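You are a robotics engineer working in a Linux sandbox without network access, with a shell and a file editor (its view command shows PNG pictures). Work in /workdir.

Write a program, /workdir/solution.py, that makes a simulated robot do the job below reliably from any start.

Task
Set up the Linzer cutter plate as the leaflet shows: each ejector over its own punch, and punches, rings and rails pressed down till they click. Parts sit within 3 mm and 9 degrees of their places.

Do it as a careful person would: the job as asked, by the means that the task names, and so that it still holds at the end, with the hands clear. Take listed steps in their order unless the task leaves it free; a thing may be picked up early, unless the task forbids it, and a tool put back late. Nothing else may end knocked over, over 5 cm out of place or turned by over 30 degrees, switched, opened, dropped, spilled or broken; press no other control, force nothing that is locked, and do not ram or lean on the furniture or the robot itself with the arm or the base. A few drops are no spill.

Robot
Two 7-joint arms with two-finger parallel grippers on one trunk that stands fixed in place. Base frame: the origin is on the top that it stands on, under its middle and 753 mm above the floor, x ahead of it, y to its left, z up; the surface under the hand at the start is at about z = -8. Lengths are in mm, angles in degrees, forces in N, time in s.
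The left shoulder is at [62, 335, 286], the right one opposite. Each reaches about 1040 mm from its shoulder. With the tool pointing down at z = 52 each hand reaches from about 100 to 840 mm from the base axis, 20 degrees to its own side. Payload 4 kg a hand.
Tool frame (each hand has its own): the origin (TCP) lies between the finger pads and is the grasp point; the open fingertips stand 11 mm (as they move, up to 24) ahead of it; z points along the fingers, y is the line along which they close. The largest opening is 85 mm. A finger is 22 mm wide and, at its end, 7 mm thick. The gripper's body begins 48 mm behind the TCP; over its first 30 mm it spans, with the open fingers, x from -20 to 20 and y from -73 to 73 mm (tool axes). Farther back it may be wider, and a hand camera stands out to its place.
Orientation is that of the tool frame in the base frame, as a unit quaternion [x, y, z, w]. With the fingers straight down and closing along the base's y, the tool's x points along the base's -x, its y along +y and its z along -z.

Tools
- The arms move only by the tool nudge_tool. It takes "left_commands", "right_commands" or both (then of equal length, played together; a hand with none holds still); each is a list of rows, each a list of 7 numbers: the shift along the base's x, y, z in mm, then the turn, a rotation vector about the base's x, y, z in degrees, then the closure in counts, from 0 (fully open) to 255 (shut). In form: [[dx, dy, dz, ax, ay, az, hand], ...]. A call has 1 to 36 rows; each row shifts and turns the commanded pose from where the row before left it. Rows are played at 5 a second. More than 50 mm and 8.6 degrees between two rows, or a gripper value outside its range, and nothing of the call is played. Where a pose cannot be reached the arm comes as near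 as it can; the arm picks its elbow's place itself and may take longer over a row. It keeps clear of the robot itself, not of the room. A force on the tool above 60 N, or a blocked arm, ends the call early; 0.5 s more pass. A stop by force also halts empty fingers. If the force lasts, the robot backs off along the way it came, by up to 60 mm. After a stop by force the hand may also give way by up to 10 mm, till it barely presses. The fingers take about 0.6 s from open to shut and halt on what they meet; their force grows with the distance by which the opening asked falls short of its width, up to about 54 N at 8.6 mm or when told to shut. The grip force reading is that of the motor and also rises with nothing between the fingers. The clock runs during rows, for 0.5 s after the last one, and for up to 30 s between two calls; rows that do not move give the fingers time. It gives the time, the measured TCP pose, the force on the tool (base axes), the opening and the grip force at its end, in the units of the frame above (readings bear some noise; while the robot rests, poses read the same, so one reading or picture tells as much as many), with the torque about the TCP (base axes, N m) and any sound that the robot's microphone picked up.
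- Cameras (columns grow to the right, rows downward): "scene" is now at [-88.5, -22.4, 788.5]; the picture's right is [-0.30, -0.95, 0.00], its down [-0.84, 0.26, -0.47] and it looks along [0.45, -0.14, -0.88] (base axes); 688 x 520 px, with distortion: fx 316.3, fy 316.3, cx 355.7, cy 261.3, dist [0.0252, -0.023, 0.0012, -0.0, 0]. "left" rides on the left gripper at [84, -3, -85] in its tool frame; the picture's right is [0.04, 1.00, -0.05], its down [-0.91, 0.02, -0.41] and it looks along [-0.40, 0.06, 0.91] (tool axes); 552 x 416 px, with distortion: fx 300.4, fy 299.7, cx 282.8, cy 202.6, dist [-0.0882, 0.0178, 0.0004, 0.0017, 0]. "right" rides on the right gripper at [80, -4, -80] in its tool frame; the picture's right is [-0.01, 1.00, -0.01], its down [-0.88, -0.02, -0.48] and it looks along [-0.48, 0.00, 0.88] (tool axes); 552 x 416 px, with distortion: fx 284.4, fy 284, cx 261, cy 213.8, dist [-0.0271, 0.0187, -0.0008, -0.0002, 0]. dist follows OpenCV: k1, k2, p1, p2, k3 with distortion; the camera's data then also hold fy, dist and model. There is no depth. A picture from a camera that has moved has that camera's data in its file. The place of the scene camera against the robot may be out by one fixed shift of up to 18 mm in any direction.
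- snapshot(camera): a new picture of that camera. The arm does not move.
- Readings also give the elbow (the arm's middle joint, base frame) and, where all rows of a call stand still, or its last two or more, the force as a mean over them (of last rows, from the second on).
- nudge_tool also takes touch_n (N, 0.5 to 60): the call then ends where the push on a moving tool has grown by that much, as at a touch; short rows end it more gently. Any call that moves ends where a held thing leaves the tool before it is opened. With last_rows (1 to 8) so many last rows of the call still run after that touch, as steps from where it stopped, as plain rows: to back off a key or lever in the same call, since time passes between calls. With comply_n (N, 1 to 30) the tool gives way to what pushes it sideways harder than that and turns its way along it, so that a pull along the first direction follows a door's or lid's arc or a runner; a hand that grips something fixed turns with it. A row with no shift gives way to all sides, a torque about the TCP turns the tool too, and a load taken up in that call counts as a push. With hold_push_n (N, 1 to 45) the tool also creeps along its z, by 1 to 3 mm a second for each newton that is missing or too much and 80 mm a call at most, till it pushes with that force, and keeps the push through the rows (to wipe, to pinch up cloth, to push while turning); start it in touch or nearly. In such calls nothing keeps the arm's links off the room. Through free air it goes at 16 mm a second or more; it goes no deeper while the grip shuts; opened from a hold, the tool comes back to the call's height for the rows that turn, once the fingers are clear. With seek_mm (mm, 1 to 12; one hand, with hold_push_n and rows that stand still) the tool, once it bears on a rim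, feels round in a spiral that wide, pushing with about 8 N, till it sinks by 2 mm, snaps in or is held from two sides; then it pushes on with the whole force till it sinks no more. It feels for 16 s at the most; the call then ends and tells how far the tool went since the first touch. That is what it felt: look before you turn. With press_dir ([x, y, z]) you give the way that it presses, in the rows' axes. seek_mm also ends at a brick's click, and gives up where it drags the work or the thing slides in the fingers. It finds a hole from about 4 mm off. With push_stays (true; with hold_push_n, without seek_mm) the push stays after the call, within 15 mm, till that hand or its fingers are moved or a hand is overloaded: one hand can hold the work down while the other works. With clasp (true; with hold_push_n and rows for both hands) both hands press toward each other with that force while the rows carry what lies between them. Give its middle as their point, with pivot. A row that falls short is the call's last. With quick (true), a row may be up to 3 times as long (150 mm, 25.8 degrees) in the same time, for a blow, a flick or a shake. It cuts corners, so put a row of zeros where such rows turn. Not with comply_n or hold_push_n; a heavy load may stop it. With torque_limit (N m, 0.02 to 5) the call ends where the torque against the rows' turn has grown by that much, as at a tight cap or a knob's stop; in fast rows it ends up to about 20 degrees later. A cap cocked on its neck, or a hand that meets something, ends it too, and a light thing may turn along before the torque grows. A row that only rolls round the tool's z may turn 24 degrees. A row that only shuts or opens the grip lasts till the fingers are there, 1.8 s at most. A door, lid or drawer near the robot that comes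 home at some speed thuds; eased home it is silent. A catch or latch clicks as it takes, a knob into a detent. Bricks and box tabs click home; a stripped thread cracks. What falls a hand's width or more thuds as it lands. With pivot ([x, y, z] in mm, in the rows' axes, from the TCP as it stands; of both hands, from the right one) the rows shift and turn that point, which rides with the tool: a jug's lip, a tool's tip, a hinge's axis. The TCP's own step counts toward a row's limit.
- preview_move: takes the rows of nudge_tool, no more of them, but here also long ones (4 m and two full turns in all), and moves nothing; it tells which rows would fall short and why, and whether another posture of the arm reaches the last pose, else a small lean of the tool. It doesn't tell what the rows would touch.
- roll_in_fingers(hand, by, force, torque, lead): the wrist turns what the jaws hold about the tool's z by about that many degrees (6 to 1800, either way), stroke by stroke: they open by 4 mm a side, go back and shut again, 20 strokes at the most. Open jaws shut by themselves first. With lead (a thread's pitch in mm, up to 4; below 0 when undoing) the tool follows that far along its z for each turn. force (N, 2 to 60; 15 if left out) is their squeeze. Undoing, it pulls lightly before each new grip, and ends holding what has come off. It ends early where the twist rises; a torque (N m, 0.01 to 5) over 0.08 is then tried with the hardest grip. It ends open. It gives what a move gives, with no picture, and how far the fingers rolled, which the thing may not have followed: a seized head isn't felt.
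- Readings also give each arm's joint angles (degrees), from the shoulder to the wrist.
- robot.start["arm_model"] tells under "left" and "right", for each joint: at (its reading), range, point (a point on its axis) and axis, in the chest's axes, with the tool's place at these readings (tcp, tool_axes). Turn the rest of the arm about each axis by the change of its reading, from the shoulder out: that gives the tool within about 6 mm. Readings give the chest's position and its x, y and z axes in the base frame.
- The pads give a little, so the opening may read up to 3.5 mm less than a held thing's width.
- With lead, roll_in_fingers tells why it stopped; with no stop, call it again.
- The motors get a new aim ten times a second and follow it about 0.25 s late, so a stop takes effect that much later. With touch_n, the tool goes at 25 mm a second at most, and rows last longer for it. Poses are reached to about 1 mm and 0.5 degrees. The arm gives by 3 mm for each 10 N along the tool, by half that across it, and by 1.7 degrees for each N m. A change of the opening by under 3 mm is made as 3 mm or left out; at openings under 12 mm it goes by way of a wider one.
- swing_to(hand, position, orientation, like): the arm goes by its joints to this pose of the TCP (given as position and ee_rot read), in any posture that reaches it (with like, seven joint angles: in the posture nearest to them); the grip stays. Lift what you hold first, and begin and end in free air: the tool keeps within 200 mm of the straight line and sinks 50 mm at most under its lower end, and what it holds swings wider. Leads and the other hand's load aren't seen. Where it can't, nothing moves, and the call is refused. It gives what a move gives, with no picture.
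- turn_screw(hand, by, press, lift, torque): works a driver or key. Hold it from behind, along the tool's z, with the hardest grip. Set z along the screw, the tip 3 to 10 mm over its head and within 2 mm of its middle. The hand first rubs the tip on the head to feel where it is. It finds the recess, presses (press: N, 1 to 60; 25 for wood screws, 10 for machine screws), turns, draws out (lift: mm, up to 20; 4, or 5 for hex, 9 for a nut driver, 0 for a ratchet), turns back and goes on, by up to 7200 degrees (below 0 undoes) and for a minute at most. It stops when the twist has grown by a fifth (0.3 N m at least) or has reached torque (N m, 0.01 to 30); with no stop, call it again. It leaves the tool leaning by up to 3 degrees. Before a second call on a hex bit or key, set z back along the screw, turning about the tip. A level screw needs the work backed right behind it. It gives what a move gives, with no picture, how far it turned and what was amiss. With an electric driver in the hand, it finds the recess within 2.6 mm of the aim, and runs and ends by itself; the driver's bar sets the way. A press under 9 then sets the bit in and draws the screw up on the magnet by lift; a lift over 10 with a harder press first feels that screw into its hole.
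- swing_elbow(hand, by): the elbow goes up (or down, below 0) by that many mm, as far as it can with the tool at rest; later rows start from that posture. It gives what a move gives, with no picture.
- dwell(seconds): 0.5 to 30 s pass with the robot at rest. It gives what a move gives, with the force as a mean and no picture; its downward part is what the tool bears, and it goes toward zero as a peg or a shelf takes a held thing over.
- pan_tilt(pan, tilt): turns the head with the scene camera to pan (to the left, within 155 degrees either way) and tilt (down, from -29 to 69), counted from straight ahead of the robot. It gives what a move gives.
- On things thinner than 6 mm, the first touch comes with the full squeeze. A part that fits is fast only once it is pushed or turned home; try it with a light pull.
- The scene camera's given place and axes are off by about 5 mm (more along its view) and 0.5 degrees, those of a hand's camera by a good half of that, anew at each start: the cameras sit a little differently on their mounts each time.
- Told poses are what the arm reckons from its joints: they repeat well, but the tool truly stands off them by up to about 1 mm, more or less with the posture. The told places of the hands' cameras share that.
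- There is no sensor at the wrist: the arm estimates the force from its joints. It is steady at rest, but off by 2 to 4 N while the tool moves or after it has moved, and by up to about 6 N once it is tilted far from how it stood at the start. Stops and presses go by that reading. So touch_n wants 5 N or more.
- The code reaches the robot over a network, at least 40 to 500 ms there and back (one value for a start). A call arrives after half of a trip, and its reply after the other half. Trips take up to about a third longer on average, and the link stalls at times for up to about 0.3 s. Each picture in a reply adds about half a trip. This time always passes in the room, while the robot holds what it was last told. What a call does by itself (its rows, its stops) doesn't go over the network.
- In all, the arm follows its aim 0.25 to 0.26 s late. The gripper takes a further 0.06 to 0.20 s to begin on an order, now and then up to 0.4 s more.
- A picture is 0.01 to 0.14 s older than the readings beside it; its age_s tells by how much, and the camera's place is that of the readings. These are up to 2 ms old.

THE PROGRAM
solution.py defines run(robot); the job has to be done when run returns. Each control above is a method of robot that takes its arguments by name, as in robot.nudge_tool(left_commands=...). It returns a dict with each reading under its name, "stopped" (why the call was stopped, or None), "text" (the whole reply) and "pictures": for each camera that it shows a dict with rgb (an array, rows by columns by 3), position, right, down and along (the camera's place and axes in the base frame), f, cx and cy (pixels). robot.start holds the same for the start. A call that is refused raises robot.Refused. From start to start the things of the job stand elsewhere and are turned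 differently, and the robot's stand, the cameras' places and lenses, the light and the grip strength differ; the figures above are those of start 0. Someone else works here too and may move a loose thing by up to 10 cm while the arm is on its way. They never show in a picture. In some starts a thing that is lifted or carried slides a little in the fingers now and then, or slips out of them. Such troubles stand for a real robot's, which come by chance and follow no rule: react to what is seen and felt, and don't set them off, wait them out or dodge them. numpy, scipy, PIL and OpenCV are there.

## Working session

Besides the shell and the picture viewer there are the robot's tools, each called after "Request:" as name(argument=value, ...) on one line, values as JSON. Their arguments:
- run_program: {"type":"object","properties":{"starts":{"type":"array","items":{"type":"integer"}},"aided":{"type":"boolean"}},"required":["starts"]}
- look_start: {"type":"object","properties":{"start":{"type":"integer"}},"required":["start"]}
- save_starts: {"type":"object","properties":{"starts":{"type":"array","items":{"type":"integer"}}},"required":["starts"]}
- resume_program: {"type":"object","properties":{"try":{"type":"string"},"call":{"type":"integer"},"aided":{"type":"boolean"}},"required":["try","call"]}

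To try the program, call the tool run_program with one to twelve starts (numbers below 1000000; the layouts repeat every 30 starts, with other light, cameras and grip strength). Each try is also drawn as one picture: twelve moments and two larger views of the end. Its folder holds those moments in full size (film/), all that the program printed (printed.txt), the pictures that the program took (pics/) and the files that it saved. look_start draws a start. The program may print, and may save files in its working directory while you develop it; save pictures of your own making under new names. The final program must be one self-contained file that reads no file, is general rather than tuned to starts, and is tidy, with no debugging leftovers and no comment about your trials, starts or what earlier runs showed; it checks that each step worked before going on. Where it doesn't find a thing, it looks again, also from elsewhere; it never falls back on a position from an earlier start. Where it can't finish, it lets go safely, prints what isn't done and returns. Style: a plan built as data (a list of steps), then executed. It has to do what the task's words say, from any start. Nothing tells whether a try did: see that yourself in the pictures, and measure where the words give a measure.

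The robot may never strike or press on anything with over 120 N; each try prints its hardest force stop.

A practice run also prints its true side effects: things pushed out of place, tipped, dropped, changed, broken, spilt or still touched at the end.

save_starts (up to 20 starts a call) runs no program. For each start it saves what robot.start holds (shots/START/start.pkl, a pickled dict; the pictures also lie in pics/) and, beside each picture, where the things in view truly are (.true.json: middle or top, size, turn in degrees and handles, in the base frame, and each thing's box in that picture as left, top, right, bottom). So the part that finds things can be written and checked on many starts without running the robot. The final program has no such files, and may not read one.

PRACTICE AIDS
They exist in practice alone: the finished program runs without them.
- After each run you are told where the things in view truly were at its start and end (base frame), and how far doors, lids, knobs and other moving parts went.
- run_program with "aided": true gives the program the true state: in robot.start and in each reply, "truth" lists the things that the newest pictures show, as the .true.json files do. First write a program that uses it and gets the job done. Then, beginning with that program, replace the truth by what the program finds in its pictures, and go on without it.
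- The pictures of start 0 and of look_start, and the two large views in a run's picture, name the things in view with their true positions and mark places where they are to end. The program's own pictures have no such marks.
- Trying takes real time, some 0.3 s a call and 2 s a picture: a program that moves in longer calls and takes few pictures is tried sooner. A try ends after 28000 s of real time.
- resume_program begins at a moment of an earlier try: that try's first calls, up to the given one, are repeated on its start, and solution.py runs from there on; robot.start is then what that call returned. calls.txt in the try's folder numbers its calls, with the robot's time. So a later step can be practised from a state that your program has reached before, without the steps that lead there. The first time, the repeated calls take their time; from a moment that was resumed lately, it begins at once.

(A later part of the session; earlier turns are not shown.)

```bash
cd /workdir && cat src/j_plan.py
```

```text
# --------------------------------------------------------------------------- choosing grips

Grip = namedtuple("Grip", "cost arm tool width opening purpose goal")
PAD_DEPTH = 9.0  # from the fingertip to the middle of the grip
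GRIP_INSET = {"punch": 8.0, "ejector": 2.5, "ring": 5.5, "rail": 8.0}  # from the part's top to the middle of the grip
STANDOFF = 45.0


class Planner(Scout):
    """Chooses how to take a part and where to bring it next."""

    def ways_to_hold(self, part, leans, sideways):
        """Yields (cost, tool pose, width); `leans` count from the part's axis, or from its side if sideways."""
        acrosses = [Z] if sideways else part.flats()
        level = unit(np.cross(part.pose[2, :3], Z))
        if 50 < part.tilt < 130 and not sideways:
            acrosses.append(level)
        for across in acrosses:
            width, middle = part.squeeze(across)
            base, stations = (np.cross(level, Z) if sideways else -Z), (0,)
            if part.kind == "rail":
                base = -Y * np.sign(part.pose[2, 1]) if sideways else -Z
                stations = (-68, 68, -88, 88, -35, 35) if sideways else (0, -25, 25)
            for lean, station, sign in grid(leans, stations, (1, -1)):
                ahead = turn(across * lean) @ base
                point = middle + station * X - Z * ahead[2] * (middle[2] - GRIP_INSET[part.kind])
                axes = np.transpose([np.cross(sign * across, ahead), sign * across, ahead])
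                tool = part.pose @ pose(point - ahead * (fingertip(width) - PAD_DEPTH), axes)
                slope = abs(90 - angle_between(tool[:3, 1], Z))
                if angle_between(tool[:3, 2], -Z) < 72 and slope < 46:
                    habit = abs(abs(lean) - leans[0]) / 6 + abs(abs(station) - abs(stations[0])) / 8
                    yield habit + slope / 3, tool, width

    def can_stand_off(self, arm, part, tool):
        """Whether the hand can draw back from this pose, and then has room to open wide and rise."""
        back = tool @ pose(-STANDOFF * Z)
        return arm.linkage.spans(back) and all(self.hand_clearance(arm, shifted(back, rise * Z), 85, [part]) > 2 + rise / 4
                                               for rise in (0, 20))

    def clear_grip(self, arm, part, tool, width):
        """Raises the grip and narrows its opening till it is clear. Gives (cost, tool, opening) or None."""
        def room(lift, gap, back=0.0):
            return self.hand_clearance(arm, shifted(tool, lift * up) @ pose(-back * Z), gap, [part])

        up = (Z - tool[:3, 1] * tool[2, 1]) / (1 - tool[2, 1] ** 2)
        underside = apply(part.pose, part.shape.corners)[:, 2].min()
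        above = apply(tool, gripper_skin(round(width)))[:, 2].min() - underside
        best, most = None, 7 + 5 * abs(tool[2, 0])
        for spare in (14, 9, 5.5):
            lift = np.clip(1.8 - min(room(4, width) - 4, room(4, width + spare) - 4, above + 0.4), 0, most)
            least = min(room(lift, width), room(lift, width + spare), room(lift, width + spare, 20))
            cost = lift / 3 + (14 - spare) / 2 + max(0, 6 - room(lift + 6, width + spare))
            if least > 1.0 and (best is None or cost < best[0]) and self.can_stand_off(arm, part, shifted(tool, lift * up)):
                best = cost, shifted(tool, lift * up), width + spare
            if best and best[0] < 2.5:
                break
        return best

    def best_goal(self, arm, part, hold, opening, goals, near):
        """The best of the goals, given as (cost, the part's pose), for a part that is held like this."""
        best = np.inf, None
        for cost, goal in sorted(goals, key=lambda entry: entry[0])[:90]:
            if cost + 1.5 > best[0]:
                break
            tool = goal @ inverse(hold)
            room = self.hand_clearance(arm, shifted(tool, 2 * Z), opening, [part])
            if room > 2.5 and self.can_stand_off(arm, part, tool):
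                cost += self.reach(arm, shifted(tool, 40 * Z), tool, near)[1] + max(0, 8 - room) / 2
                if cost < best[0]:
                    best = cost, goal
        return best

    def seats(self, part, seat):
        return [(0.0, self.plate.pose @ seat @ symmetry) for symmetry in part.symmetries]

    def set_on_top(self, part, rotation, spot):
        """The part's pose on a free, level place at the spot and the room round it, or (None, 0)."""
        at = pose([*spot, 0], rotation) @ pose(-part.shape.middle)
        points, level, but = apply(at, part.sketch.points), self.floor, [part]
        for board in self.boards:
            if abs(apply(inverse(board.pose), points)[:, :2]).max() < board.shape.outline.max() + (
                    20 if part.kind == "rail" else -22):
                level, but = board.pose[2, 3] + board.shape.height, [part, board]
        rise = Z * (level - points[:, 2].min())
        room = min(thing.shape.distance(apply(inverse(thing.pose), points + rise)).min()
                   for thing in self.things(but) + self.clutter)
        return (shifted(at, rise), room) if room > 28 else (None, 0.0)

    def free_places(self, arm, part, rotation, seat):
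        """Places (cost, pose) at which to put the part down, in easy reach of a hand that can also reach its seat."""
        def handy(hand, points, most):
            distance = norm(points - hand.linkage.shoulder[:2])
            return (distance > 290) & (distance < most)

        target = (self.plate.pose @ seat)[:2, 3]
        spots = grid(range(170, 461, 30), self.plate.middle[1] + np.arange(-420, 421, 30))
        fitters = [hand for hand in self.arms if norm(target - hand.linkage.shoulder[:2]) < 620]
        spots = spots[handy(arm, spots, 640) & np.any([handy(hand, spots, 580) for hand in fitters], axis=0)]
        rooms = [max(self.set_on_top(part, turn(Z * a) @ rotation, spot)[1] for a in (0, 45, 90, 135)) for spot in spots]
        costs = norm(spots - part.middle[:2]) / 120 + np.maximum(0, 75 - np.array(rooms)) / 8
        chosen, places = [], []
        for cost, spot in sorted(zip(costs, map(tuple, spots))):
            if len(chosen) < 7 and all(norm(np.subtract(spot, other)) > 70 for other in chosen):
                chosen.append(spot)
                places += [(cost, self.set_on_top(part, turn(Z * a) @ rotation, spot)[0]) for a in range(0, 360, 30)]
        return [place for place in places if place[1] is not None]

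    def resting_place(self, arm):
        """Where the hand can put down the part that it holds, on a side that faces away from the palm."""
        part = arm.held
        part.pose = arm.load.pose
        sides = np.array([Z, *part.flats()]) @ part.pose[:3, :3].T
        for side in sorted([*sides, *-sides], key=lambda way: way @ arm.tool[:3, 2])[:3]:
            places = self.free_places(arm, part, turn_onto(side, Z) @ part.pose[:3, :3], np.eye(4))
            goal = self.best_goal(arm, part, arm.hold, arm.gap + 12, places, arm.posture)[1]
            if goal is not None:
                return goal
        raise Trouble(f"there is no room to put the {part.name} down")

    def pressing_pose(self, arm, part, point, gap):
        """A tool pose, as upright as may be, in which the fingertips rest on the point."""
        pads, tips = pad_model(gap)
        best = np.inf, None
        for swing, lean in sorted(grid(range(-180, 180, 30), (0, -12, 12, -24, 24)), key=lambda way: abs(way) @ [1, 9]):
            cost = abs(swing) / 30 + abs(lean) * 0.3
            if cost + 3 > best[0]:
                break
            tool = pose(rotation=turn(Z * (heading(-arm.tool[:3, 0]) + swing)) @ turn(Y * lean) @ DOWN)
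            points = apply(tool @ tips, pads.points)
            tool = shifted(tool, point - points[points[:, 2] < points[:, 2].min() + 0.1].mean(0))
            if self.hand_clearance(arm, shifted(tool, 5 * Z), gap, [part]) > 4:
                cost += self.reach(arm, shifted(tool, 16 * Z), shifted(tool, -25 * Z))[1]
                if cost < best[0]:
                    best = cost, tool
        if best[1] is None:
            raise Trouble(f"the {arm.side} hand cannot press on the {part.name}")
        return best[1]

    def stages(self, part):
        """What may be done with the part next: (purpose, the leans to try, sideways). Only the first is progress."""
        def both(*leans):
            return [sign * lean for lean in leans for sign in (1, -1) if sign > 0 or lean % 180]

        if part.tilt < (40 if part.kind == "rail" else 50):
            return [("seat", both(0, 10, 20, 30), False), ("stand", both(0, 15, 30, 45), False)]
        if part.kind == "rail":
            return [("hand over", both(0, 12, 24), True)]
        if part.tilt < 130:
            return [("stand", both(60, 65, 55, 45, 35, 30, 25), False),
                    ("lay", both(90, 75, 105, 60, 120, 45, 135), False), ("lay", both(0, 15, 30), True)]
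        return [("lay", both(150, 120, 155, 115, 135), False), ("carry", both(180, 165, 150, 135), False)]

    def goals(self, arm, part, purpose, tool, seat):
        if purpose == "seat":
            return self.seats(part, seat)
        axis = part.pose[:3, 2]
        if purpose == "lay" and part.tilt >= 130:
            end = unit(np.cross(tool[:3, 1], Z))
            end = min(end, -end, key=lambda way: (turn_onto(axis, way) @ tool[:3, 2])[2])
        else:
            end = {"stand": Z, "lay": unit(axis * [1, 1, 0]), "carry": -Z}[purpose]
        key = arm.side, *end.round(2)
        if key not in self.known_places:
            places = self.free_places(arm, part, turn_onto(axis, end) @ part.pose[:3, :3], seat)
            places = [(cost, at) for cost, at in places if norm((at - part.pose)[:3, 2:].T) @ [60, 1] > 40]
            if purpose != "stand":
                places = [(cost + self.tipping_cost(part, at), at) for cost, at in places]
            self.known_places[key] = places
        return self.known_places[key]

    def tipping_cost(self, part, at):
        """How awkward it would be to take the part from this pose with the lean that tipping it by 90 degrees needs."""
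        rotation = turn(Z * (heading(at[:3, 2] + 0.01 * at[:3, 0]) + 180)) @ turn(-30 * Y) @ DOWN
        tool = pose(apply(at, part.shape.middle) + 4 * Z, rotation) @ pose(-22 * Z)
        if self.hand_clearance(self.arms[0], tool, np.ptp(part.shape.outline) + 20, [part]) < 5:
            return np.inf
        return min(self.best_posture(arm, tool)[1] for arm in self.arms)

    def choose_grip(self, part, seat, favourite=None, shunned=()):
        """The best grip for the next stage on the part's way to its seat; grips like the shunned ones count less."""
        self.known_places, options, best = {}, [], Grip(60.0 + 8 * (part.moves + len(shunned)), *[None] * 6)
        handicaps = {arm: 2.5 * (favourite not in (None, arm)) + 4 * sum(old.arm is arm for old in shunned[1:])
                     for arm in self.arms}
        for rank, (purpose, leans, sideways) in enumerate(self.stages(part)):
            for cost, tool, width in self.ways_to_hold(part, leans, sideways):
                cost += 3 * sum(norm(turn_vector(tool[:3, :3] @ old.tool[:3, :3].T)) < 20 for old in shunned)
                cost += rank and 10 + 2 * rank + 8 * part.moves
                options += [(cost + handicaps[arm], arm, tool, width, purpose) for arm in self.arms]
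        for cost, arm, tool, width, purpose in sorted(options, key=lambda option: option[0]):
            if cost + 1.5 > best.cost:
                break
            posture, strain = self.reach(arm, shifted(tool, 3 * Z) @ pose(-STANDOFF * Z), tool, favourite and arm.posture)
            clear = cost + strain < best.cost and self.clear_grip(arm, part, tool, width)
            if not clear:
                continue
            cost, tool, opening, goal = cost + strain + clear[0], *clear[1:], None
            if purpose != "hand over" and cost < best.cost:
                goals = self.goals(arm, part, purpose, tool, seat)
                more, goal = self.best_goal(arm, part, inverse(tool) @ part.pose, width + 10, goals, posture)
                cost += more
            if cost < best.cost:
                best = Grip(cost, arm, tool, width, opening, purpose, goal)
        if not best.arm:
            raise Trouble(f"neither hand can get at the {part.name}")
        log("grip", part.name, f"tilt {part.tilt:.0f}", best.purpose, best.arm.side, f"cost {best.cost:.1f} w {best.width:.1f} open {best.opening:.1f}", "z", best.tool[:3, 2], "x", best.tool[:3, 0], "goal", None if best.goal is None else best.goal[:3, 3].round())  # DEV
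        return best
```

```bash
cd /workdir && cat src/k_fit.py src/m_run.py src/y_dev.py
```

```text
# --------------------------------------------------------------------------- handling

class Fitter(Planner):
    """Takes the parts and fits them to the plate."""

    mended = 0  # pops heard that have been made good

    def approach(self, part, seat, tried):
        """Looks closely at the part and brings an open hand to stand off it. Gives the grip, and notes it as tried."""
        shunned = list(tried)
        try:
            grip = self.choose_grip(part, seat, shunned=shunned)
            arm, bearing = grip.arm, heading(grip.tool[:3, 0])
            tried.append(grip)
        except Trouble:
            arm, bearing = self.nearest_arm(part.middle), 0.0
        _LOG["tag"] = "inspect"  # DEV
        views = self.inspect(arm, part, bearing + 50 * part.mishaps)
        if not views:
            raise Lost(f"the {part.name} is not where it was")
        grip = self.choose_grip(part, seat, arm, shunned)
        tried[:] = [*shunned, grip]
        hold = inverse(grip.tool) @ part.pose
        self.travel(grip.arm, grip.tool @ pose(-STANDOFF * Z))
        _LOG["tag"] = "standoff"  # DEV
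        view = grip.arm.look().without(self.things([part, *self.boards]), [self.plate])
        if grip.arm is arm:
            part.pose = refit(part, [*views, view], (2, 2, 2, 3, 3, 4), (3, 2, 1.5))
        at = refit(part, [view], (2, 2, 0.2, 0.3, 0.3, 0.5), (6, 4, 2, 1.5))
        match = Match(part.shape, [view], at)
        log("standoff", round(match.share, 2), round(match.length), match.middle - part.middle, match.middle)  # DEV
        keep(what="standoff", name=part.name, pose=at, count=1)  # DEV
        if match.share < 0.33 or norm(match.middle - part.middle) > 5:
            raise Lost(f"the {part.name} has moved")
        part.pose = at
        return grip._replace(tool=at @ inverse(hold))

    def take(self, part, grip):
        arm = grip.arm
        arm.set_gap(grip.opening)
        arm.settle(grip.tool @ pose(-30 * Z), 0.6)
        arm.move(arm.aim @ pose(30 * Z), stride=5, touch_n=12)
        if arm.miss(grip.tool)[0] > 3.5:
            raise Trouble(f"the fingers met something on their way to the {part.name}")
        self.close_on(arm, part, grip.width)
        arm.shift(32 * Z, stride=8)

    def close_on(self, arm, part, width):
        arm.set_gap(0)
        log("closed", part.name, arm.gap, "expected", round(width, 1), "F", arm.reading("force"), arm.reading("finger_force"))  # DEV
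        if not 0.5 * min(width, 24) < arm.gap < width + 4:
            raise Trouble(f"the fingers did not close on the {part.name}")
        hold = inverse(arm.tool) @ part.pose
        sides = apply(hold, part.shape.corners)[:, 1]
        arm.held, arm.hold = part, shifted(hold, -Y * (sides.min() + sides.max()) / 2)
        arm.first_hold = arm.hold

    def check_hold(self, arm):
        """Measures how the part sits between the fingers. Gives the picture, with the part ruled out."""
        _LOG["tag"] = "hold"  # DEV
        part, view = arm.held, arm.look()
        pad = Z * (fingertip(arm.gap) - PAD_DEPTH)

        def match(start, spreads, reaches):
            def place(values):
                return view.tool @ varied(part.shape, start, values)
            return Match(part.detail, [view], place(adjust(lambda v: [(part.detail, view, place(v))], spreads, reaches)))

        def likelihood(candidate):
            """The farther the part would have turned in the fingers, the better it has to fit."""
            twists = [turn_vector((inverse(view.tool) @ candidate.pose @ inverse(hold))[:3, :3])
                      for hold in (arm.hold, arm.first_hold)]
            return candidate.share - min(min(0.01 * abs(y), 0.2) + min(0.004 * np.hypot(x, z), 0.1) for x, y, z in twists)

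        best = match(arm.hold, (0.6, 0.4, 0.4, 1, 2, 2), (5, 3, 2, 1.5))
        slid = [shifted(turned(arm.hold, turn(Y * tip), pad), [x, 0, z])
                for x, z, tip in grid((-4, 0, 4), (0, 4, 8), (-16, -8, 0, 8, 16))] + [arm.first_hold]
        if part.kind == "punch":
            slid += [arm.hold @ pose(rotation=turn(Z * roll)) for roll in range(-60, 61, 12)]
        others = [match(start, (2, 0.6, 2, 2, 6, 5), (6, 4, 2, 1.5)) for start in slid]
        other = max([best] + [one for one in others if one.length > 0.7 * best.length], key=likelihood)
        for m in best, other: log("hold", part.name, round(m.share, 2), round(m.evidence), apply(inverse(view.tool), m.middle) - apply(arm.hold, part.shape.middle), turn_vector((inverse(view.tool) @ m.pose)[:3, :3] @ arm.hold[:3, :3].T), "gap", arm.gap)  # DEV
        if likelihood(other) > likelihood(best) + 0.06:
            best = other
        keep(what="hold", name=part.name, pose=best.pose, prior=arm.hold, count=1)  # DEV
        arm.hold = inverse(view.tool) @ best.pose
        if part.kind == "punch":
            # One picture hardly tells how far off so small a part is. It may sink in the fingers, but not rise.
            moved, sight = apply(arm.hold @ inverse(arm.first_hold), pad) - pad, pad - apply(inverse(view.tool), view.eye)
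            arm.hold = shifted(arm.hold, -sight * min(moved[2] / sight[2], (moved[0] - 1.0) / sight[0]))
            log("  so", apply(arm.hold @ inverse(arm.first_hold), pad) - pad)  # DEV
        return view.without([best])

    def let_go(self, arm, spare, back):
        if arm.held:
            arm.unload()
        arm.set_gap(min(85.0, arm.gap + spare + 1))
        arm.move(arm.aim @ pose(-back * Z), stride=10)

    def put_down(self, arm, goal):
        part = arm.held
        self.travel(arm, shifted(goal, 36 * Z) @ inverse(arm.hold))
        self.check_hold(arm)
        at = turned(arm.load.pose, turn_onto(arm.load.pose[:3, 2], goal[:3, 2]), arm.load.middle)
        level, lowest = (apply(p, part.shape.corners)[:, 2].min() for p in (goal, at))
        tool = shifted(at, Z * (level - lowest)) @ inverse(arm.hold)
        arm.move(shifted(tool, 33 * Z), stride=10)
        if not arm.shift(-27 * Z, stride=5, touch_n=9):
            arm.shift(-6.7 * Z, stride=2, touch_n=7)
        if arm.tool[2, 3] > tool[2, 3] + 7:
            self.clutter.append(Thing("something", part.shape, goal))
            raise Trouble(f"something lies where the {part.name} was to go")
        self.let_go(arm, 12, STANDOFF)
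        arm.set_gap(85)

    def hand_over(self, giver):
        """Passes a rail that is held by its top and underside to the other hand, which takes it by its sides."""
        taker, rail = self.other(giver), giver.held
        station = inverse(giver.hold)[0, 3]
        station = 0.0 if abs(station) > 62 else station - 68 * np.sign(station)
        best = np.inf, None, None
        for x, y, swing, end, top, sign in grid((330, 400), (0, -120, 120), (0, -30, 30), *[(1, -1)] * 3):
            frame = turn(Z * swing)
            ahead = frame @ unit([0, -giver.outward, -1])
            along = frame @ X * end
            giving = pose(rotation=np.transpose([along, np.cross(ahead, along), ahead]))
            giving = shifted(giving, [x, y, self.floor + 110] - apply(giving @ giver.hold, rail.shape.middle))
            grip = pose(rail.shape.middle + station * X, np.transpose([-sign * top * X, sign * Y, -top * Z]))
            grip = grip @ pose(Z * (GRIP_INSET["rail"] - rail.shape.middle[2] - fingertip(18) + PAD_DEPTH))
            taking = giving @ giver.hold @ grip
            if taking[2, 2] < 0 and min(self.hand_clearance(giver, giving),
                                        self.hand_clearance(taker, taking @ pose(-STANDOFF * Z))) > 25:
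                cost = sum(self.best_posture(arm, tool, arm.posture)[1] for arm, tool in ((giver, giving), (taker, taking)))
                best = min(best, (cost + abs(y - rail.middle[1]) / 300, giving, grip), key=lambda entry: entry[0])
        cost, giving, grip = best
        if giving is None:
            raise Trouble("the hands have no place to meet")
        log("handover", round(cost, 1), giving[:3, 3])  # DEV
        self.travel(giver, giving)
        self.check_hold(giver)
        rail.pose = giver.load.pose
        taker.set_gap(50)
        self.travel(taker, rail.pose @ grip @ pose(-130 * Z), alone=False)
        taker.move(rail.pose @ grip @ pose(-30 * Z), stride=20)
        taker.move(rail.pose @ grip, stride=5, touch_n=12)
        if taker.miss(rail.pose @ grip)[0] > 3.5:
            raise Trouble("the second hand did not get to the rail")
        if grip[2, 2] > 0:
            rail.pose = rail.pose @ rail.flip
        self.close_on(taker, rail, 18 * self.scale)
        self.let_go(giver, 22, 110)

    def line_up(self, arm, seat):
        """Brings the held part right over its seat. Gives the tool's pose with the part home."""
        part = arm.held
        lookout = shifted(seat, [0, -seat[1, 3], self.scale * TALL + (26 if part.kind == "rail" else 10)])
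        for _ in range(2):
            self.travel(arm, self.plate.pose @ lookout @ inverse(arm.hold))
            if self.check_plate([self.check_hold(arm)]):
                break
            self.find_plate_again(arm)
        home = self.plate.pose @ seat @ inverse(arm.hold)
        above = shifted(home, Z * (lookout - seat)[2, 3])
        if max(arm.miss(above)) > 5:
            self.travel(arm, above)
        arm.settle(shifted(home, Z * (part.entry + 3)))
        return home

    def insert(self, arm, seat):
        """Lowers the held part into its seat, a pose on the plate. Tells whether it went in."""
        part, home = arm.held, self.line_up(arm, seat)
        clicks = arm.clicks
        def state(what): log(what, "off", arm.tool[:3, 3] - home[:3, 3], turn_vector(arm.tool[:3, :3] @ home[:3, :3].T), "F", arm.reading("force"), "gap", arm.gap, "click", arm.clicks)  # DEV
        state("above")  # DEV
        arm.shift(-Z * (part.entry + 3), stride=2, touch_n=7)
        state("lowered")  # DEV
        if arm.tool[2, 3] > home[2, 3] + part.proud:
            arm.seek()
            state("sought")  # DEV
        if part.kind == "punch":
            self.check_hold(arm)
        tipped = angle_between(arm.load.pose[:3, 2], Z) > 10
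        if (tipped or arm.tool[2, 3] > home[2, 3] + part.proud) and arm.clicks == clicks:
            log("NOT IN", tipped)  # DEV
            arm.shift(Z * (part.entry + 6), stride=4)
            return False
        return True

    def check_placed(self, arm, part, seat):
        """Looks whether the part that was just let go stands in its seat."""
        arm.set_gap(85)
        _LOG["tag"] = "verify"  # DEV
        views, top = [arm.look()], crown(part.detail)
        beside = [thing for thing in self.things([self.plate, *self.boards]) if norm((thing.middle - part.middle)[:2]) > 10]
        for needed, swing in ((0.6, 100), (0.53, -100), (0.45, None)):
            self.check_plate(views)
            clear = [view.without(beside) for view in views]
            at = fit(top, clear, shifted(self.plate.pose @ seat, Z), (1, 1, 1, 1, 1, 3), (4, 3, 2, 1.5))
            error, share = inverse(self.plate.pose @ seat) @ at, Match(top, clear, at).share
            log("seated?", part.name, round(share, 2), error[:3, 3], turn_vector(error[:3, :3]), "click", arm.clicks, self.hollowness(part, views, at) if part.kind == "punch" else "")  # DEV
            keep(what="verify", name=part.name, pose=at, count=1)  # DEV
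            askew = norm(turn_vector(error[:3, :3]))
            if share > needed and norm(error[:2, 3]) < 2.5 and error[2, 3] < part.proud and askew < 8:
                part.pose = self.plate.pose @ seat
                return
            if swing:
                views.append(self.watch(arm, part.middle, 210, heading(views[0].tool[:3, 0]) + swing, 30))
        raise Lost(f"the {part.name} does not stand in its seat")

    def press_on(self, arm, part, station=0.0):
        """Presses on the part's top with the fingertips. Tells whether that took the whole force and no click came."""
        gap = 46.6 * self.scale - 8.5 if part.kind == "ring" else 0.0
        tool = self.pressing_pose(arm, part, apply(part.pose, [station * self.scale, 0, part.shape.height]), gap)
        arm.set_gap(gap)
        self.travel(arm, shifted(tool, 16 * Z))
        arm.settle(shifted(tool, 9 * Z), 0.5)
        arm.shift(-10 * Z, stride=2.5, touch_n=7)
        log("touched", part.name, arm.tool[:3, 3] - tool[:3, 3], arm.reading("force"))  # DEV
        in_vain = arm.tool[2, 3] < tool[2, 3] + part.proud + 1.5 and arm.press(min(53, 46 + part.mishaps))
        arm.shift(Z * (tool[2, 3] + 22 - arm.aim[2, 3]), stride=6)
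        return in_vain

    def press_home(self, arm, part):
        """Presses the part till it clicks, and presses back in whatever has been heard to pop out."""
        fast = sorted((other for other in self.parts if other.seated and other.kind != "ejector"),
                      key=lambda other: norm(other.middle - part.middle))
        stations = {"ejector": [], "rail": [0, -PIN_X, PIN_X]}.get(part.kind, [0])

        def all_fast():
            return sum(hand.clicks - hand.pops for hand in self.arms) >= len(fast) + bool(stations)

        for other in [part, *fast]:
            for station in stations if other is part else [0] * (sum(hand.pops for hand in self.arms) > self.mended):
                for _ in range(3):
                    if all_fast() or self.press_on(arm, other, station):
                        break
        if not all_fast():
            raise Slack(f"the {part.name} does not click there")
        self.mended = sum(hand.pops for hand in self.arms)

    def advance(self, part, seat, tried):
        """Takes the part once, and brings it a stage nearer to its seat."""
        grip = self.approach(part, seat, tried)
        arm, goal = grip.arm, grip.goal
        self.take(part, grip)
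        if grip.purpose == "hand over":
            self.hand_over(arm)
            arm = self.other(arm)
            goal = self.best_goal(arm, part, arm.hold, arm.gap + 10, self.seats(part, seat), arm.posture)[1]
        if grip.purpose not in ("seat", "hand over"):
            self.put_down(arm, goal)
            part.moves += 1
        elif goal is not None:
            seat = min((seat @ symmetry for symmetry in part.symmetries),
                       key=lambda option: norm((self.plate.pose @ option - goal)[:3, 0]))
            if not any(self.insert(arm, seat) for _ in range(3)):
                raise Trouble(f"the {part.name} does not go in")
            self.let_go(arm, 8, STANDOFF)
            self.check_placed(arm, part, seat)
            self.press_home(arm, part)
            part.seated = True
        tried.clear()

    def lay_aside(self, arm):
        """Puts the held part on a free place; if that keeps failing, lowers it where it is."""
        part = arm.held
        for _ in range(3):
            arm.shift(Z * max(5.0, self.floor + 90 - arm.aim[2, 3]), stride=8)
            try:
                return self.put_down(arm, self.resting_place(arm))
            except Trouble:
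                if not arm.held:
                    raise
        arm.shift(Z * (self.floor - arm.aim[2, 3]), stride=5, touch_n=8)
        self.let_go(arm, 10, 60)
        raise Lost(f"the {part.name} had to be put down where it was")

    def free_hands(self):
        """Puts down what is still held, and takes the hands back and opens them."""
        for arm in sorted(self.arms, key=lambda hand: hand.held is not None):
            if arm.held and not self.other(arm).held:
                self.lay_aside(arm)
            elif arm.closure:
                self.let_go(arm, 10, 60)
                arm.set_gap(85)

    def easiest(self, name, seat):
        """Of the loose parts of this name, the one that is easiest to take."""
        def cost(part):
            try:
                return np.inf if part.pose is None else self.choose_grip(part, seat).cost + 10 * part.mishaps
            except Trouble:
                return 1000.0

        loose = [part for part in self.parts if part.name == name and not part.seated]
        return min(loose, key=cost) if len(loose) > 1 else loose[0]

    def fit_part(self, name, seats):
        """Fits a part of this name into the first of the seats that is free and takes it. Tells whether it did."""
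        fitted = [inverse(self.plate.pose) @ part.pose for part in self.parts if part.name == name and part.seated]
        seats = [seat for seat in seats if all(norm((seat - taken)[:3, 3]) > 10 for taken in fitted)]
        part, tried, lost = self.easiest(name, seats[0]), [], False
        for _ in range(16):
            try:
                self.free_hands()
                if lost or part.pose is None:
                    self.search_again(part, None if part.pose is None else part.middle)
                    lost = False
                self.advance(part, seats[0], tried)
            except (Trouble, self.robot.Refused) as trouble:
                log("TROUBLE", trouble)  # DEV
                print(f"Trying again: {trouble}.")
                part.mishaps += 1
                if isinstance(trouble, Slack):
                    seats.append(seats.pop(0))
                elif isinstance(trouble, Lost):
                    lost = True
                elif part.mishaps % 3 == 0 and part.pose is not None:
                    self.doubted.append(part.middle)
                    lost = True
            if part.seated:
                return True
        return False

    def withdraw(self):
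        """Leaves both hands empty and clear of the work."""
        for arm in self.arms * 2:
            try:
                self.free_hands()
                self.park(arm)
            except (Trouble, self.robot.Refused) as trouble:
                print(f"While taking the hands away: {trouble}.")

# --------------------------------------------------------------------------- the job

Step = namedtuple("Step", "part place seats")


def make_plan(pockets, scale):
    """The leaflet's steps in their order: each part, and the seats (poses on the plate) that may take it."""
    bosses = dict(zip(pockets, (-PITCH, 0, PITCH)))
    steps = ([(f"{name} punch", "in its pocket", [(x, 0, DECK)]) for name, x in bosses.items()]
             + [(f"{name} ejector", "over its punch", [(x, 0, DECK + BOSS)]) for name, x in bosses.items()]
             + [("ring", "round an ejector", [(x, 0, DECK) for x in bosses.values()])] * 3
             + [("rail", "on a pair of pins", [(0, PIN_Y, DECK), (0, -PIN_Y, DECK)])] * 2)
    return [Step(part, place, [pose(seat) for seat in scale * np.array(seats)]) for part, place, seats in steps]


def run(robot):
    robot = dev_wrap(robot)  # DEV
    return dev_run(dev_resume(robot) or Fitter(robot))  # DEV
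    fitter = Fitter(robot)
    for _ in range(3):
        try:
            fitter.survey()
            break
        except (Trouble, robot.Refused) as trouble:
            print(f"Looking again: {trouble}.")
    else:
        print("Nothing is done: the plate and its parts were not found.")
        return
    plan = make_plan(fitter.pockets, fitter.scale)
    while plan and fitter.fit_part(plan[0].part, plan[0].seats):
        plan.pop(0)
    fitter.withdraw()
    for step in plan:
        print(f"Not done: {step.part} {step.place}.")
    if not plan:
        print("The cutter plate is set up.")
import pickle as _pickle, time as _time  # DEV
_LOG = dict(views=[], notes=[], t0=_time.time(), tag='', calls=0)  # DEV
np.set_printoptions(precision=2, suppress=True, linewidth=200, legacy='1.25')  # DEV
_LOGFILE = None if 'OFFLINE' in globals() else open('log.txt', 'w')  # DEV
def log(*a): print(f"[{_time.time() - _LOG['t0']:.0f} v{len(_LOG['views'])}]", *a, file=_LOGFILE, flush=True)  # DEV
def keep_view(arm, picture): _LOG['views'].append(dict(hand=arm.side, tag=_LOG['tag'], pic=picture, tool=arm.tool, gap=arm.gap, truth=_LOG.get('truth'), clock=arm.readings['clock']))  # DEV
def keep(**k): _LOG['notes'].append(dict(n=len(_LOG['views']), **k))  # DEV
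def dump(**k): _pickle.dump({**_LOG, **k}, open('log.pkl', 'wb'))  # DEV
def note_reply(n, k, r):  # DEV
    if n != 'preview_move': _LOG.setdefault('trace', []).append(dict(n=n, k=k, v=len(_LOG['views']), **{a: b for a, b in r.items() if a not in ('pictures', 'truth')}))  # DEV
    if n in ('preview_move', 'pan_tilt'): return  # DEV
    side = k.get('hand') or k.get('camera') or ('left' if 'left_commands' in k else 'right')  # DEV
    extra = [l[:110] for l in r['text'].split('\n') if l.startswith(('heard', 'stopped', 'left hand', 'right hand', 'the '))]  # DEV
    options = {a: b for a, b in k.items() if a.endswith(('_n', '_mm'))}  # DEV
    if (extra or options) and side != 'scene': log('  reply', side, n, len(k.get(side + '_commands', [])), options, r.get('clock'), r.get(side + '_position'), 'F', r.get(side + '_force'), 'gap', r.get(side + '_finger_gap'), extra)  # DEV
import os as _os, json as _json  # DEV
_CFG = _json.load(open('/workdir/cfg.json')) if 'CFG' not in globals() and _os.path.exists('/workdir/cfg.json') else globals().get('CFG', {})  # DEV
class dev_wrap:  # DEV
    def __init__(s, r): s.r, s.start, s.Refused = r, r.start, r.Refused  # DEV
    def __getattr__(s, n):  # DEV
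        def f(**k): _LOG['calls'] += 1; assert _time.time() - _LOG['t0'] < 3600; r = getattr(s.r, n)(**k); _LOG['truth'] = r.get('truth'); note_reply(n, k, r); return r  # DEV
        return f  # DEV
class _P(_pickle.Pickler):  # DEV
    def persistent_id(s, o): return 'robot' if isinstance(o, dev_wrap) else o.__name__ if isinstance(o, type) and globals().get(o.__name__) is o and o.__module__ == __name__ else None  # DEV
def dev_load(f, robot):  # DEV
    u = _pickle.Unpickler(open(f, 'rb')); u.persistent_load = lambda i: robot if i == 'robot' else globals()[i]; return u.load()  # DEV
def dev_state(w):  # DEV
    import copyreg  # DEV
    for k in ('pictures', 'arm_model'): w.arms[0].readings.pop(k, None)  # DEV
    _P(open(f"state{_LOG['calls']:04d}.pkl", 'wb')).dump(w)  # DEV
def dev_resume(robot):  # DEV
    if robot.start['clock'] > 1: _LOG['calls'] = int(_CFG['state'][-8:-4]); w = dev_load(_CFG['state'], robot); w.arms[0].readings.update(robot.start); w.__dict__.setdefault('parked', {}); return w  # DEV
def dev_run(w):  # DEV
    try:  # DEV
        if not w.parts: w.survey(); w.done = 0  # DEV
        for step in make_plan(w.pockets, w.scale)[w.done:_CFG.get('until', 99)]:  # DEV
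            dev_state(w); log('=====', step.part, step.place, 'call', _LOG['calls'])  # DEV
            if w.done not in _CFG.get('skip', []) and not w.fit_part(step.part, step.seats): print('NOT DONE', step.part); break  # DEV
            w.done += 1  # DEV
        dev_state(w); w.withdraw(); print('done', w.done)  # DEV
    except Exception:  # DEV
        import traceback; print(traceback.format_exc()[-700:]); log(traceback.format_exc())  # DEV
    dev_state(w); dump(start=w.robot.start, mounts=[a.mount for a in w.arms], scale=w.scale)  # DEV
```

```bash
cd /workdir && cat src/i_scout.py
```

```text
# --------------------------------------------------------------------------- finding things

BEVEL = 0.7  # rounded edges make a slab look this much lower than it is
LIKELY, SURE = 1.72, 2.05  # the merit of a match that is worth a close look, and of one that is worth a grip
HOLLOW = 0.065  # unevenness of shading between that of a flat end face and that of a hollow one


def strongest(matches):
    return max(matches, key=lambda match: match.evidence)


def stretched(at, percent):
    return at @ np.diag([*(1 + np.ones(3) * percent / 100), 1])


class Scout(Space):
    """Finds the things on the table in the cameras' pictures."""

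    def watch(self, arm, target, distance, bearing, slant):
        """Takes a picture of the target from a comfortable viewpoint near the one asked for."""
        options = grid([0, 20, -20, 45, -45, 80, -80, 120, -120, 180], [0, 15, -15, 30], [0, 40, 90])
        least, viewpoint = 70.0, None
        for cost, (swing, lean, back) in sorted(zip(abs(options) @ [0.2, 0.3, 0.16], options.tolist())):
            if cost + 5 > least:
                break
            goal = arm.looking_at(target, distance + back, bearing + swing, slant + lean)
            if self.hand_clearance(arm, goal) > 15:
                cost += self.best_posture(arm, goal)[1]
                if cost < least:
                    least, viewpoint = cost, goal
        if viewpoint is None:
            raise Trouble(f"the {arm.side} camera cannot get a view of the place")
        self.travel(arm, viewpoint)
        return arm.look().without([arm.load] if arm.held else [])

    def search_plate(self, views, centres, reach, step, scales, turns):
        """The best match of the plate, and its scale."""
        shapes, found, matches = [plate_shape(scale, spacing=12) for scale in scales], [], []
        for centre in centres:
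            guesses = [(shape, pose([*centre, self.floor], turn(Z * a))) for shape in shapes for a in turns]
            found += scan(guesses, views, reach, step)[:3]
        for _, shape, at in sorted(found, key=lambda entry: -entry[0])[:6]:
            values = adjust(lambda v: with_views(shape, views, stretched(varied(shape, at, v), v[6])),
                            [10, 10, 0.1, 0.01, 0.01, 5, 3], [4, 3, 2, 1.5])
            scale = shape.height / DECK * (1 + values[6] / 100)
            matches.append(Match(plate_shape(scale), views, varied(shape, at, values)))
        return strongest(matches)

    def find_plate_and_leaflet(self):
        for pan in (0, 25, -25, None):
            view = View(self.robot.snapshot(camera="scene")["pictures"]["scene"], np.eye(4))
            match = self.search_plate([view], grid([370], range(-450, 451, 300)), 160, 5,
                                      (0.93, 1.0, 1.07), range(-180, 0, 5))
            if match.share > 0.65:
                break
            if pan is None:
                raise Trouble("the plate is nowhere to be seen")
            self.robot.pan_tilt(pan=pan, tilt=62)
        self.plate, self.scale = Thing("plate", match.shape, match.pose), match.shape.height / DECK
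        self.find_leaflet(view)

    def find_leaflet(self, view):
        """Finds the leaflet by its foot, where wood gives way to white paper behind the plate."""
        blue = np.log(cv2.GaussianBlur(view.rgb[..., 2].astype(np.float32), (0, 0), 0.7) + 10)
        band = grid(range(-200, 201, 10), [-8, -4, 4, 8], [0])
        feet = [self.plate.pose @ pose([x, y, 0], turn(Z * a))
                for x, y, a in grid(range(-100, 101, 20), range(80, 260, 3), range(-24, 25, 2))]
        tones = lookup(blue, view.project(np.array([apply(foot, band) for foot in feet]))).reshape(len(feet), -1, 4)
        steps = np.clip(tones[..., 2:].min(2) - tones[..., :2].max(2), 0, 0.5).sum(1)
        leaning = feet[steps.argmax()] @ pose(rotation=turn(54 * X)) @ pose(170 * Y)
        self.leaflet = Thing("leaflet", slab(470, 360, 6), leaning)

    def calibrate(self, arm, views):
        """Fits the hand camera's mount, the plate's pose and the kit's scale to pictures of plate and fingers."""
        shape, turns = self.plate.shape, heading(self.plate.pose[:3, 0]) + np.arange(-4, 5, 2)
        start = self.search_plate(views, [self.plate.middle[:2]], 40, 4, [self.scale], turns).pose
        pads, tips = pad_model(views[0].gap)
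        fingers = [(pads, view.unmasked(), view.tool @ tips) for view in views[::2]]

        def sightings(values, more):
            undo = inverse(pose(values[7:10], turn(values[10:])))
            seen = with_views(shape, views, stretched(varied(shape, start, values), values[6])) + more
            return [(body, view, view.pose @ undo @ inverse(view.pose) @ at) for body, view, at in seen]

        for more, reaches in (([], (12, 9, 6, 4, 3, 2)), (fingers, (4, 3, 2, 1.5, 1.5))):
            values = adjust(lambda v: sightings(v, more), [9, 9, 9, 0.01, 0.01, 3, 3, 4, 4, 4, 1, 1, 1], reaches)
            arm.mount[:] = arm.mount @ pose(values[7:10], turn(values[10:]))
            start, self.scale = varied(shape, start, values), self.scale * (1 + values[6] / 100)
            shape = plate_shape(self.scale)
            log("calib", arm.side, start[:3, 3], round(self.scale, 4), arm.mount[:3, 3], turn_vector(arm.mount[:3, :3]), round(Match(shape, views, start).share, 2))  # DEV
        if Match(shape, views, start).share < 0.5:
            raise Trouble(f"the {arm.side} camera does not show the plate where it should be")
        self.leaflet.pose = start @ inverse(self.plate.pose) @ self.leaflet.pose
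        self.plate.shape, self.plate.pose, self.floor = shape, start, start[2, 3] + BEVEL

    def check_plate(self, views):
        """Refines the plate's pose from close pictures. Tells whether they show it there."""
        views = [view.without(self.things([self.plate, *self.boards])) for view in views]
        at = fit(self.plate.shape, views, self.plate.pose, (2, 2, 0.7, 0.01, 0.01, 0.7), (9, 6, 4, 2, 1.5))
        match = Match(self.plate.shape, views, at)
        log("plate", round(match.share, 2), round(match.length), match.middle - self.plate.middle, turn_vector(at[:3, :3] @ self.plate.pose[:3, :3].T)[2].round(2))  # DEV
        keep(what="plate", name="plate", pose=at, count=1)  # DEV
        if match.share > 0.6:
            self.move_plate(at)
        return match.share > 0.6

    def move_plate(self, at):
        for part in self.parts:
            if part.seated:
                part.pose = at @ inverse(self.plate.pose) @ part.pose
        self.plate.pose = at

    def find_plate_again(self, arm):
        before, home = self.plate.pose, heading(arm.linkage.shoulder - self.plate.middle)
        views = [self.watch(arm, self.plate.middle, 280, home + swing, 15) for swing in (130, 230)]
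        turns = heading(before[:3, 0]) + np.arange(-45, 46, 3)
        self.move_plate(self.search_plate(views, [before[:2, 3]], 130, 4, [self.scale], turns).pose)
        if not self.check_plate(views):
            self.move_plate(before)
            if not self.check_plate(views):
                raise Trouble("the plate is nowhere to be seen")

    def sweep_side(self, arm, x, slant):
        """Overlapping pictures of a strip of the table, from the plate out to the arm's own side."""
        views = []
        for target in grid([x], self.plate.middle[1] + np.arange(40, 521, 120) * arm.outward, [self.floor]):
            with suppress(Blocked):
                views.append(self.watch(arm, target, 310, 90 * arm.outward, slant))
        return views

    def look_round(self):
        """Photographs the table on either side of the plate, and calibrates both hand cameras on the way."""
        views, scales = [], []
        for arm in self.arms[::-1]:
            home = heading(arm.linkage.shoulder - self.plate.middle)
            own = [self.watch(arm, self.plate.middle, distance, home + swing * arm.outward, slant)
                   for distance, swing, slant in ((200, 130, 25), (260, 50, 15))]
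            own += self.sweep_side(arm, 335, 0)
            self.calibrate(arm, own)
            views, scales = views + own, scales + [self.scale]
        self.scale = np.mean(scales)
        return views

    def find_board(self, views, side):
        def board(width, spacing=8.0):
            return slab(width, width, 0.047 * width, spacing)

        centre, matches = self.plate.pose @ pose([300 * side, -30, 0]), []
        shapes = [board(width, 14) for width in range(225, 300, 8)]
        guesses = [(shape, centre @ pose(rotation=turn(Z * a))) for shape in shapes for a in np.arange(-45, 45, 2.5)]
        for _, shape, at in scan(guesses, views, 130, 5)[:6]:
            values = adjust(lambda v: with_views(shape, views, stretched(varied(shape, at, v), v[6])),
                            [8, 8, 0.5, 0.01, 0.01, 3, 3], [6, 4, 3, 2, 1.5])
            width = np.ptp(shape.outline) * (1 + values[6] / 100)
            matches.append(Match(board(width), views, varied(shape, at, values)))
        best = strongest(matches)
        return [Thing("board", best.shape, shifted(best.pose, BEVEL * Z))] if best.share > 0.45 else []

    def check_boards(self, views):
        """Follows a board that has been moved, with the parts that lie on it."""
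        views = [view.without(self.things(self.boards)) for view in views]
        for board in self.boards:
            was = Match(board.shape, views, shifted(board.pose, -BEVEL * Z))
            if was.length > 600 and was.share < 0.45:
                guesses = [(board.shape, was.pose @ pose(rotation=turn(Z * a))) for a in range(-44, 45, 2)]
                best = strongest(Match(board.shape, views, fit(board.shape, views, at, (8, 8, 0.5, 0.01, 0.01, 3)))
                                 for _, _, at in scan(guesses, views, 112, 4)[:5])
                log("board", round(was.share, 2), round(best.share, 2), round(best.length), best.middle - was.middle)  # DEV
                if best.share > 0.55 and best.length > 600:
                    self.move_board(board, shifted(best.pose, BEVEL * Z))

    def move_board(self, board, at):
        onto_board = inverse(board.pose)
        for part in self.parts:
            if part.pose is not None and board.shape.distance(apply(onto_board, [part.middle]) * [1, 1, 0]) <= 0:
                part.pose = at @ onto_board @ part.pose
        board.pose = at

    def resting_poses(self, part, spot, reach):
        """How the part might lie near the spot: on the table, on a board or leaning on a board's edge."""
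        supports, on_table = [], True
        for board in (self.plate, *self.boards):
            local = apply(inverse(board.pose), [*spot, 0])[:2]
            beyond, side = max(zip(abs(local) - board.shape.outline[0], (0, 1)))
            on_table &= beyond > -reach
            if beyond < reach:
                rises = (0, BOSS) if board is self.plate else (0,)
                supports += [(board.pose[2, 3] + board.shape.height + rise, np.eye(3)) for rise in rises]
            if -reach < beyond < reach + 15 and part.kind != "rail":
                hinge = np.cross(Z, board.pose[:3, side]) * np.sign(local[side])
                supports += [(self.floor, turn(hinge * lean)) for lean in (15, 28)]
        poses = []
        for level, lean in supports + [(self.floor, np.eye(3))] * int(on_table):
            for attitude in part.attitudes():
                at = pose(rotation=lean @ attitude) @ pose(-part.shape.middle)
                poses.append(shifted(at, [*spot, level - apply(at, part.shape.corners)[:, 2].min()]))
        return poses

    def best_match(self, part, views, spot, reach, step, *hints):
        """The part's best match within reach of the spot. The edges of the boards count for nothing."""
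        views = [view for view in views if view.covers([*spot, self.floor + 20], part.shape.radius + reach)]
        plain = [view.without([], self.boards) for view in views]
        guesses = [(part.sketch, at) for at in self.resting_poses(part, spot, reach)]
        starts = [*hints, *(at for _, _, at in scan(guesses, plain, reach, step)[:10])]
        if part.kind == "rail":
            starts += [at @ turned(np.eye(4), turn(X * roll), part.shape.middle)
                       for at in starts[:3] for roll in (-60, -40, -20, 20, 40, 60)]
        return strongest(Match(part.shape, plain, fit(part.shape, views, at)) for at in starts)

    def busy_map(self, views, centre, reaches):
        """A grid of spots on the table, and how busy the pictures are there, known things aside."""
        axes = [np.arange(c - r, c + r, 4.0) for c, r in zip(centre, reaches)]
        spots = grid(*axes, [self.floor + 20])
        total, count, flats = np.zeros(len(spots)), 0.3, [self.plate, *self.boards]
        for view in views:
            seen = view.shows(view.project(spots)) & (norm(spots - view.eye) < 420)
            total, count = total + seen * view.without(self.things(), flats).busyness(spots), count + seen
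        shape = [len(axis) for axis in axes]
        return spots[:, :2].reshape(*shape, 2), (total / count).reshape(shape)

    def find_parts(self, parts, views, centre, reaches, *likely_spots):
        """Looks for the parts within the given reaches (along x and y) of the centre; sets the poses of those found."""
        for kind in ("rail", "ejector", "ring", "punch"):
            wanted = [part for part in parts if part.kind == kind]
            if not wanted:
                continue
            if kind == "rail":
                tiles = [np.linspace(c - r + 75, c + r - 75, int(np.ceil(r / 75))) for c, r in zip(centre, reaches)]
                places, reach, step = grid(*tiles), 80, 4
            else:
                spots, busy = self.busy_map(views, centre, reaches)
                peaks = ndimage.gaussian_filter(busy, 2) - ndimage.percentile_filter(busy, 25, 25)
                tops = (peaks == ndimage.maximum_filter(peaks, 7)) & (peaks > 0.012)
                places, reach, step = spots[tops][np.argsort(-peaks[tops])][:12 if kind == "punch" else 20], 28, 2
            self.assign(wanted, views, [*likely_spots, *places], reach, step)

    def credit(self, match):
        """The match's merit, less where a part has been sought in vain or other things are known to lie."""
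        doubts = sum(norm(match.middle - place) < 35 for place in self.doubted)
        doubts += any(thing.shape.distance(apply(inverse(thing.pose), [match.middle])) < 10 for thing in self.clutter)
        return match.merit - 0.3 * doubts

    def assign(self, wanted, views, places, reach, step):
        """Gives each part the best match among the places, the surest first."""
        matches, stale = {}, range(len(places))
        while wanted:
            clear = [view.without(self.things(self.boards), [self.plate]) for view in views]
            for part in {part.name: part for part in wanted}.values():
                for k in stale:
                    matches[part.name, k] = self.best_match(part, clear, places[k], reach, step)
            options = [(self.credit(match), match, part)
                       for part in wanted for (name, _), match in matches.items() if name == part.name]
            credit, match, part = max(options, key=lambda option: option[0], default=(0.0, None, None))
            if match: log("assign", part.name, match.middle.round(), round(match.share, 2), round(credit, 1), [(round(m.share, 2), round(c, 1)) for c, m, p in sorted([o for o in options if norm(o[1].middle - match.middle) > 20], key=lambda o: -o[0])[:len(wanted) == 1]])  # DEV
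            if credit < LIKELY:
                return
            part.pose, wanted = match.pose, [other for other in wanted if other is not part]
            stale = {k for (_, k), other in matches.items()
                     if part.shape.distance(apply(inverse(part.pose) @ other.pose, other.shape.points)).min() < 2}

    def survey(self):
        """Finds the plate, the boards and every part."""
        self.find_plate_and_leaflet()
        views = self.look_round()
        orders = {order: Match(plate_shape(self.scale, order), views, self.plate.pose) for order in permutations(FIGURES)}
        self.pockets = max(orders, key=lambda order: orders[order].evidence)
        self.plate.shape = orders[self.pockets].shape
        self.boards = self.find_board(views, -1) + self.find_board(views, 1)
        beyond = pose([335, self.plate.middle[1] - 780, self.floor])
        self.clutter = [Thing("unsurveyed table", slab(400, *size, 100), beyond) for size in ((500, 40), (445, 90))]
        self.parts = [Part(kind, name, self.scale) for kind, name in KIT]
        self.find_parts(self.parts, views, [335, self.plate.middle[1]], [240, 540])

    def hollowness(self, part, views, at):
        """How unevenly shaded the upper end face of a punch in this pose is; middling if no picture shows it."""
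        face = widened(figure(part.figure), -1.5) * self.scale
        points = np.array([[*p, part.shape.height] for p in grid(*[np.arange(-15, 15, 0.5)] * 2)
                           if cv2.pointPolygonTest(face.astype(np.float32), p, False) > 0])
        spreads = []
        for view in views:
            sight = unit(view.eye - at[:3, 3])
            in_front = np.vstack([apply(at, points[::25]) + sight * step for step in range(5, 90, 4)])
            if 12 < angle_between(sight, at[:3, 2]) < 66 and self.clearance(in_front, [part]) > 0:
                tones = np.log(lookup(view.rgb.mean(2).astype(np.float32), view.project(apply(at, points))) + 10)
                trend = points @ np.linalg.lstsq(points, tones, rcond=None)[0]
                spreads.append(np.std(tones - trend))
        return np.mean(spreads) if spreads else HOLLOW

    def tell_ends(self, part, views):
        """Turns the part's pose so that its z points to its top: a punch's hollow end, a ring's bevelled one."""
        def likelihood(at):
            if part.kind == "punch":
                log("end", part.name, round(at[2, 2], 2), self.hollowness(part, views, at))  # DEV
                return self.hollowness(part, views, at)
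            if part.kind == "ring":
                return Match(part.shape, views, fit(part.shape, views, at)).share + 0.025 * at[2, 2]
            return at[2, 2]

        part.pose = max(part.pose, part.pose @ part.flip, key=likelihood)

    def inspect(self, arm, part, bearing):
        """Takes close pictures of the part and refines its pose. Gives the pictures, or None if it is gone."""
        target, distance, sides = part.middle, 160, [(bearing + 110, 30), (bearing - 70, 30)]
        if part.kind == "rail" or 50 < part.tilt < 130:
            across = np.cross(part.pose[:3, 0], Z) if part.kind == "rail" else part.pose[:3, 2]
            distance, slant = (200, 22) if part.kind == "rail" else (160, 42)
            sides = [(heading(way), slant) for way in sorted((across, -across), key=lambda w: w[:2] @ polar(1, bearing))]
        views = [self.watch(arm, target, distance, *side) for side in sides]
        others = self.things([part, *self.boards])
        views = [view.without(others, [self.plate]) for view in views]
        rivals = [other for other in self.parts if other.kind == part.kind and other.name != part.name and not other.seated]
        views = reconciled(views, self.best_match(part, views, target[:2], 14, 1.5, part.pose))
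        matches = {one: self.best_match(one, views, target[:2], 14, 1.5, part.pose) for one in (part, *rivals)}
        best = max(matches, key=lambda one: matches[one].merit + 0.1 * (one is part))
        log("inspect", part.name, arm.side, {one.name: (round(m.share, 2), round(m.merit, 2)) for one, m in matches.items()}, "moved", matches[best].middle - target, [round(Match(best.shape, [v], matches[best].pose).share, 2) for v in views])  # DEV
        keep(what="inspect", name=best.name, pose=matches[best].pose, count=2)  # DEV
        if matches[best].merit < max(LIKELY, SURE - 0.05 * part.mishaps):
            self.doubted.append(target)
            return None
        part.pose, best.pose = best.pose, matches[best].pose
        self.tell_ends(best, views)
        if best is not part:
            raise Trouble(f"what seemed the {part.name} is the {best.name}")
        return views

    def search_again(self, part, last_seen):
        """Looks for a part that is not where it was: first round that place, then all over the table."""
        part.pose = None
        if last_seen is not None:
            arm = self.nearest_arm(last_seen)
            centre = np.r_[last_seen[:2], self.floor]
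            home = heading(arm.linkage.shoulder - centre)
            views = [self.watch(arm, centre, 270, home + swing, 18) for swing in (60, 180, 300)]
            self.check_boards(views)
            self.find_parts([part], views, centre[:2], [150, 150], centre[:2])
        for x in (335, 460, 220):
            if part.pose is None:
                views = [view for arm in self.arms for view in self.sweep_side(arm, x, 15)]
                self.find_parts([part], views, [x, self.plate.middle[1]], [260, 600])
        if part.pose is None:
            self.doubted.clear()
            raise Trouble(f"the {part.name} is nowhere to be seen")

    def nearest_arm(self, point):
        return min(self.arms, key=lambda arm: abs(norm((point - arm.linkage.shoulder)[:2]) - 400))
```

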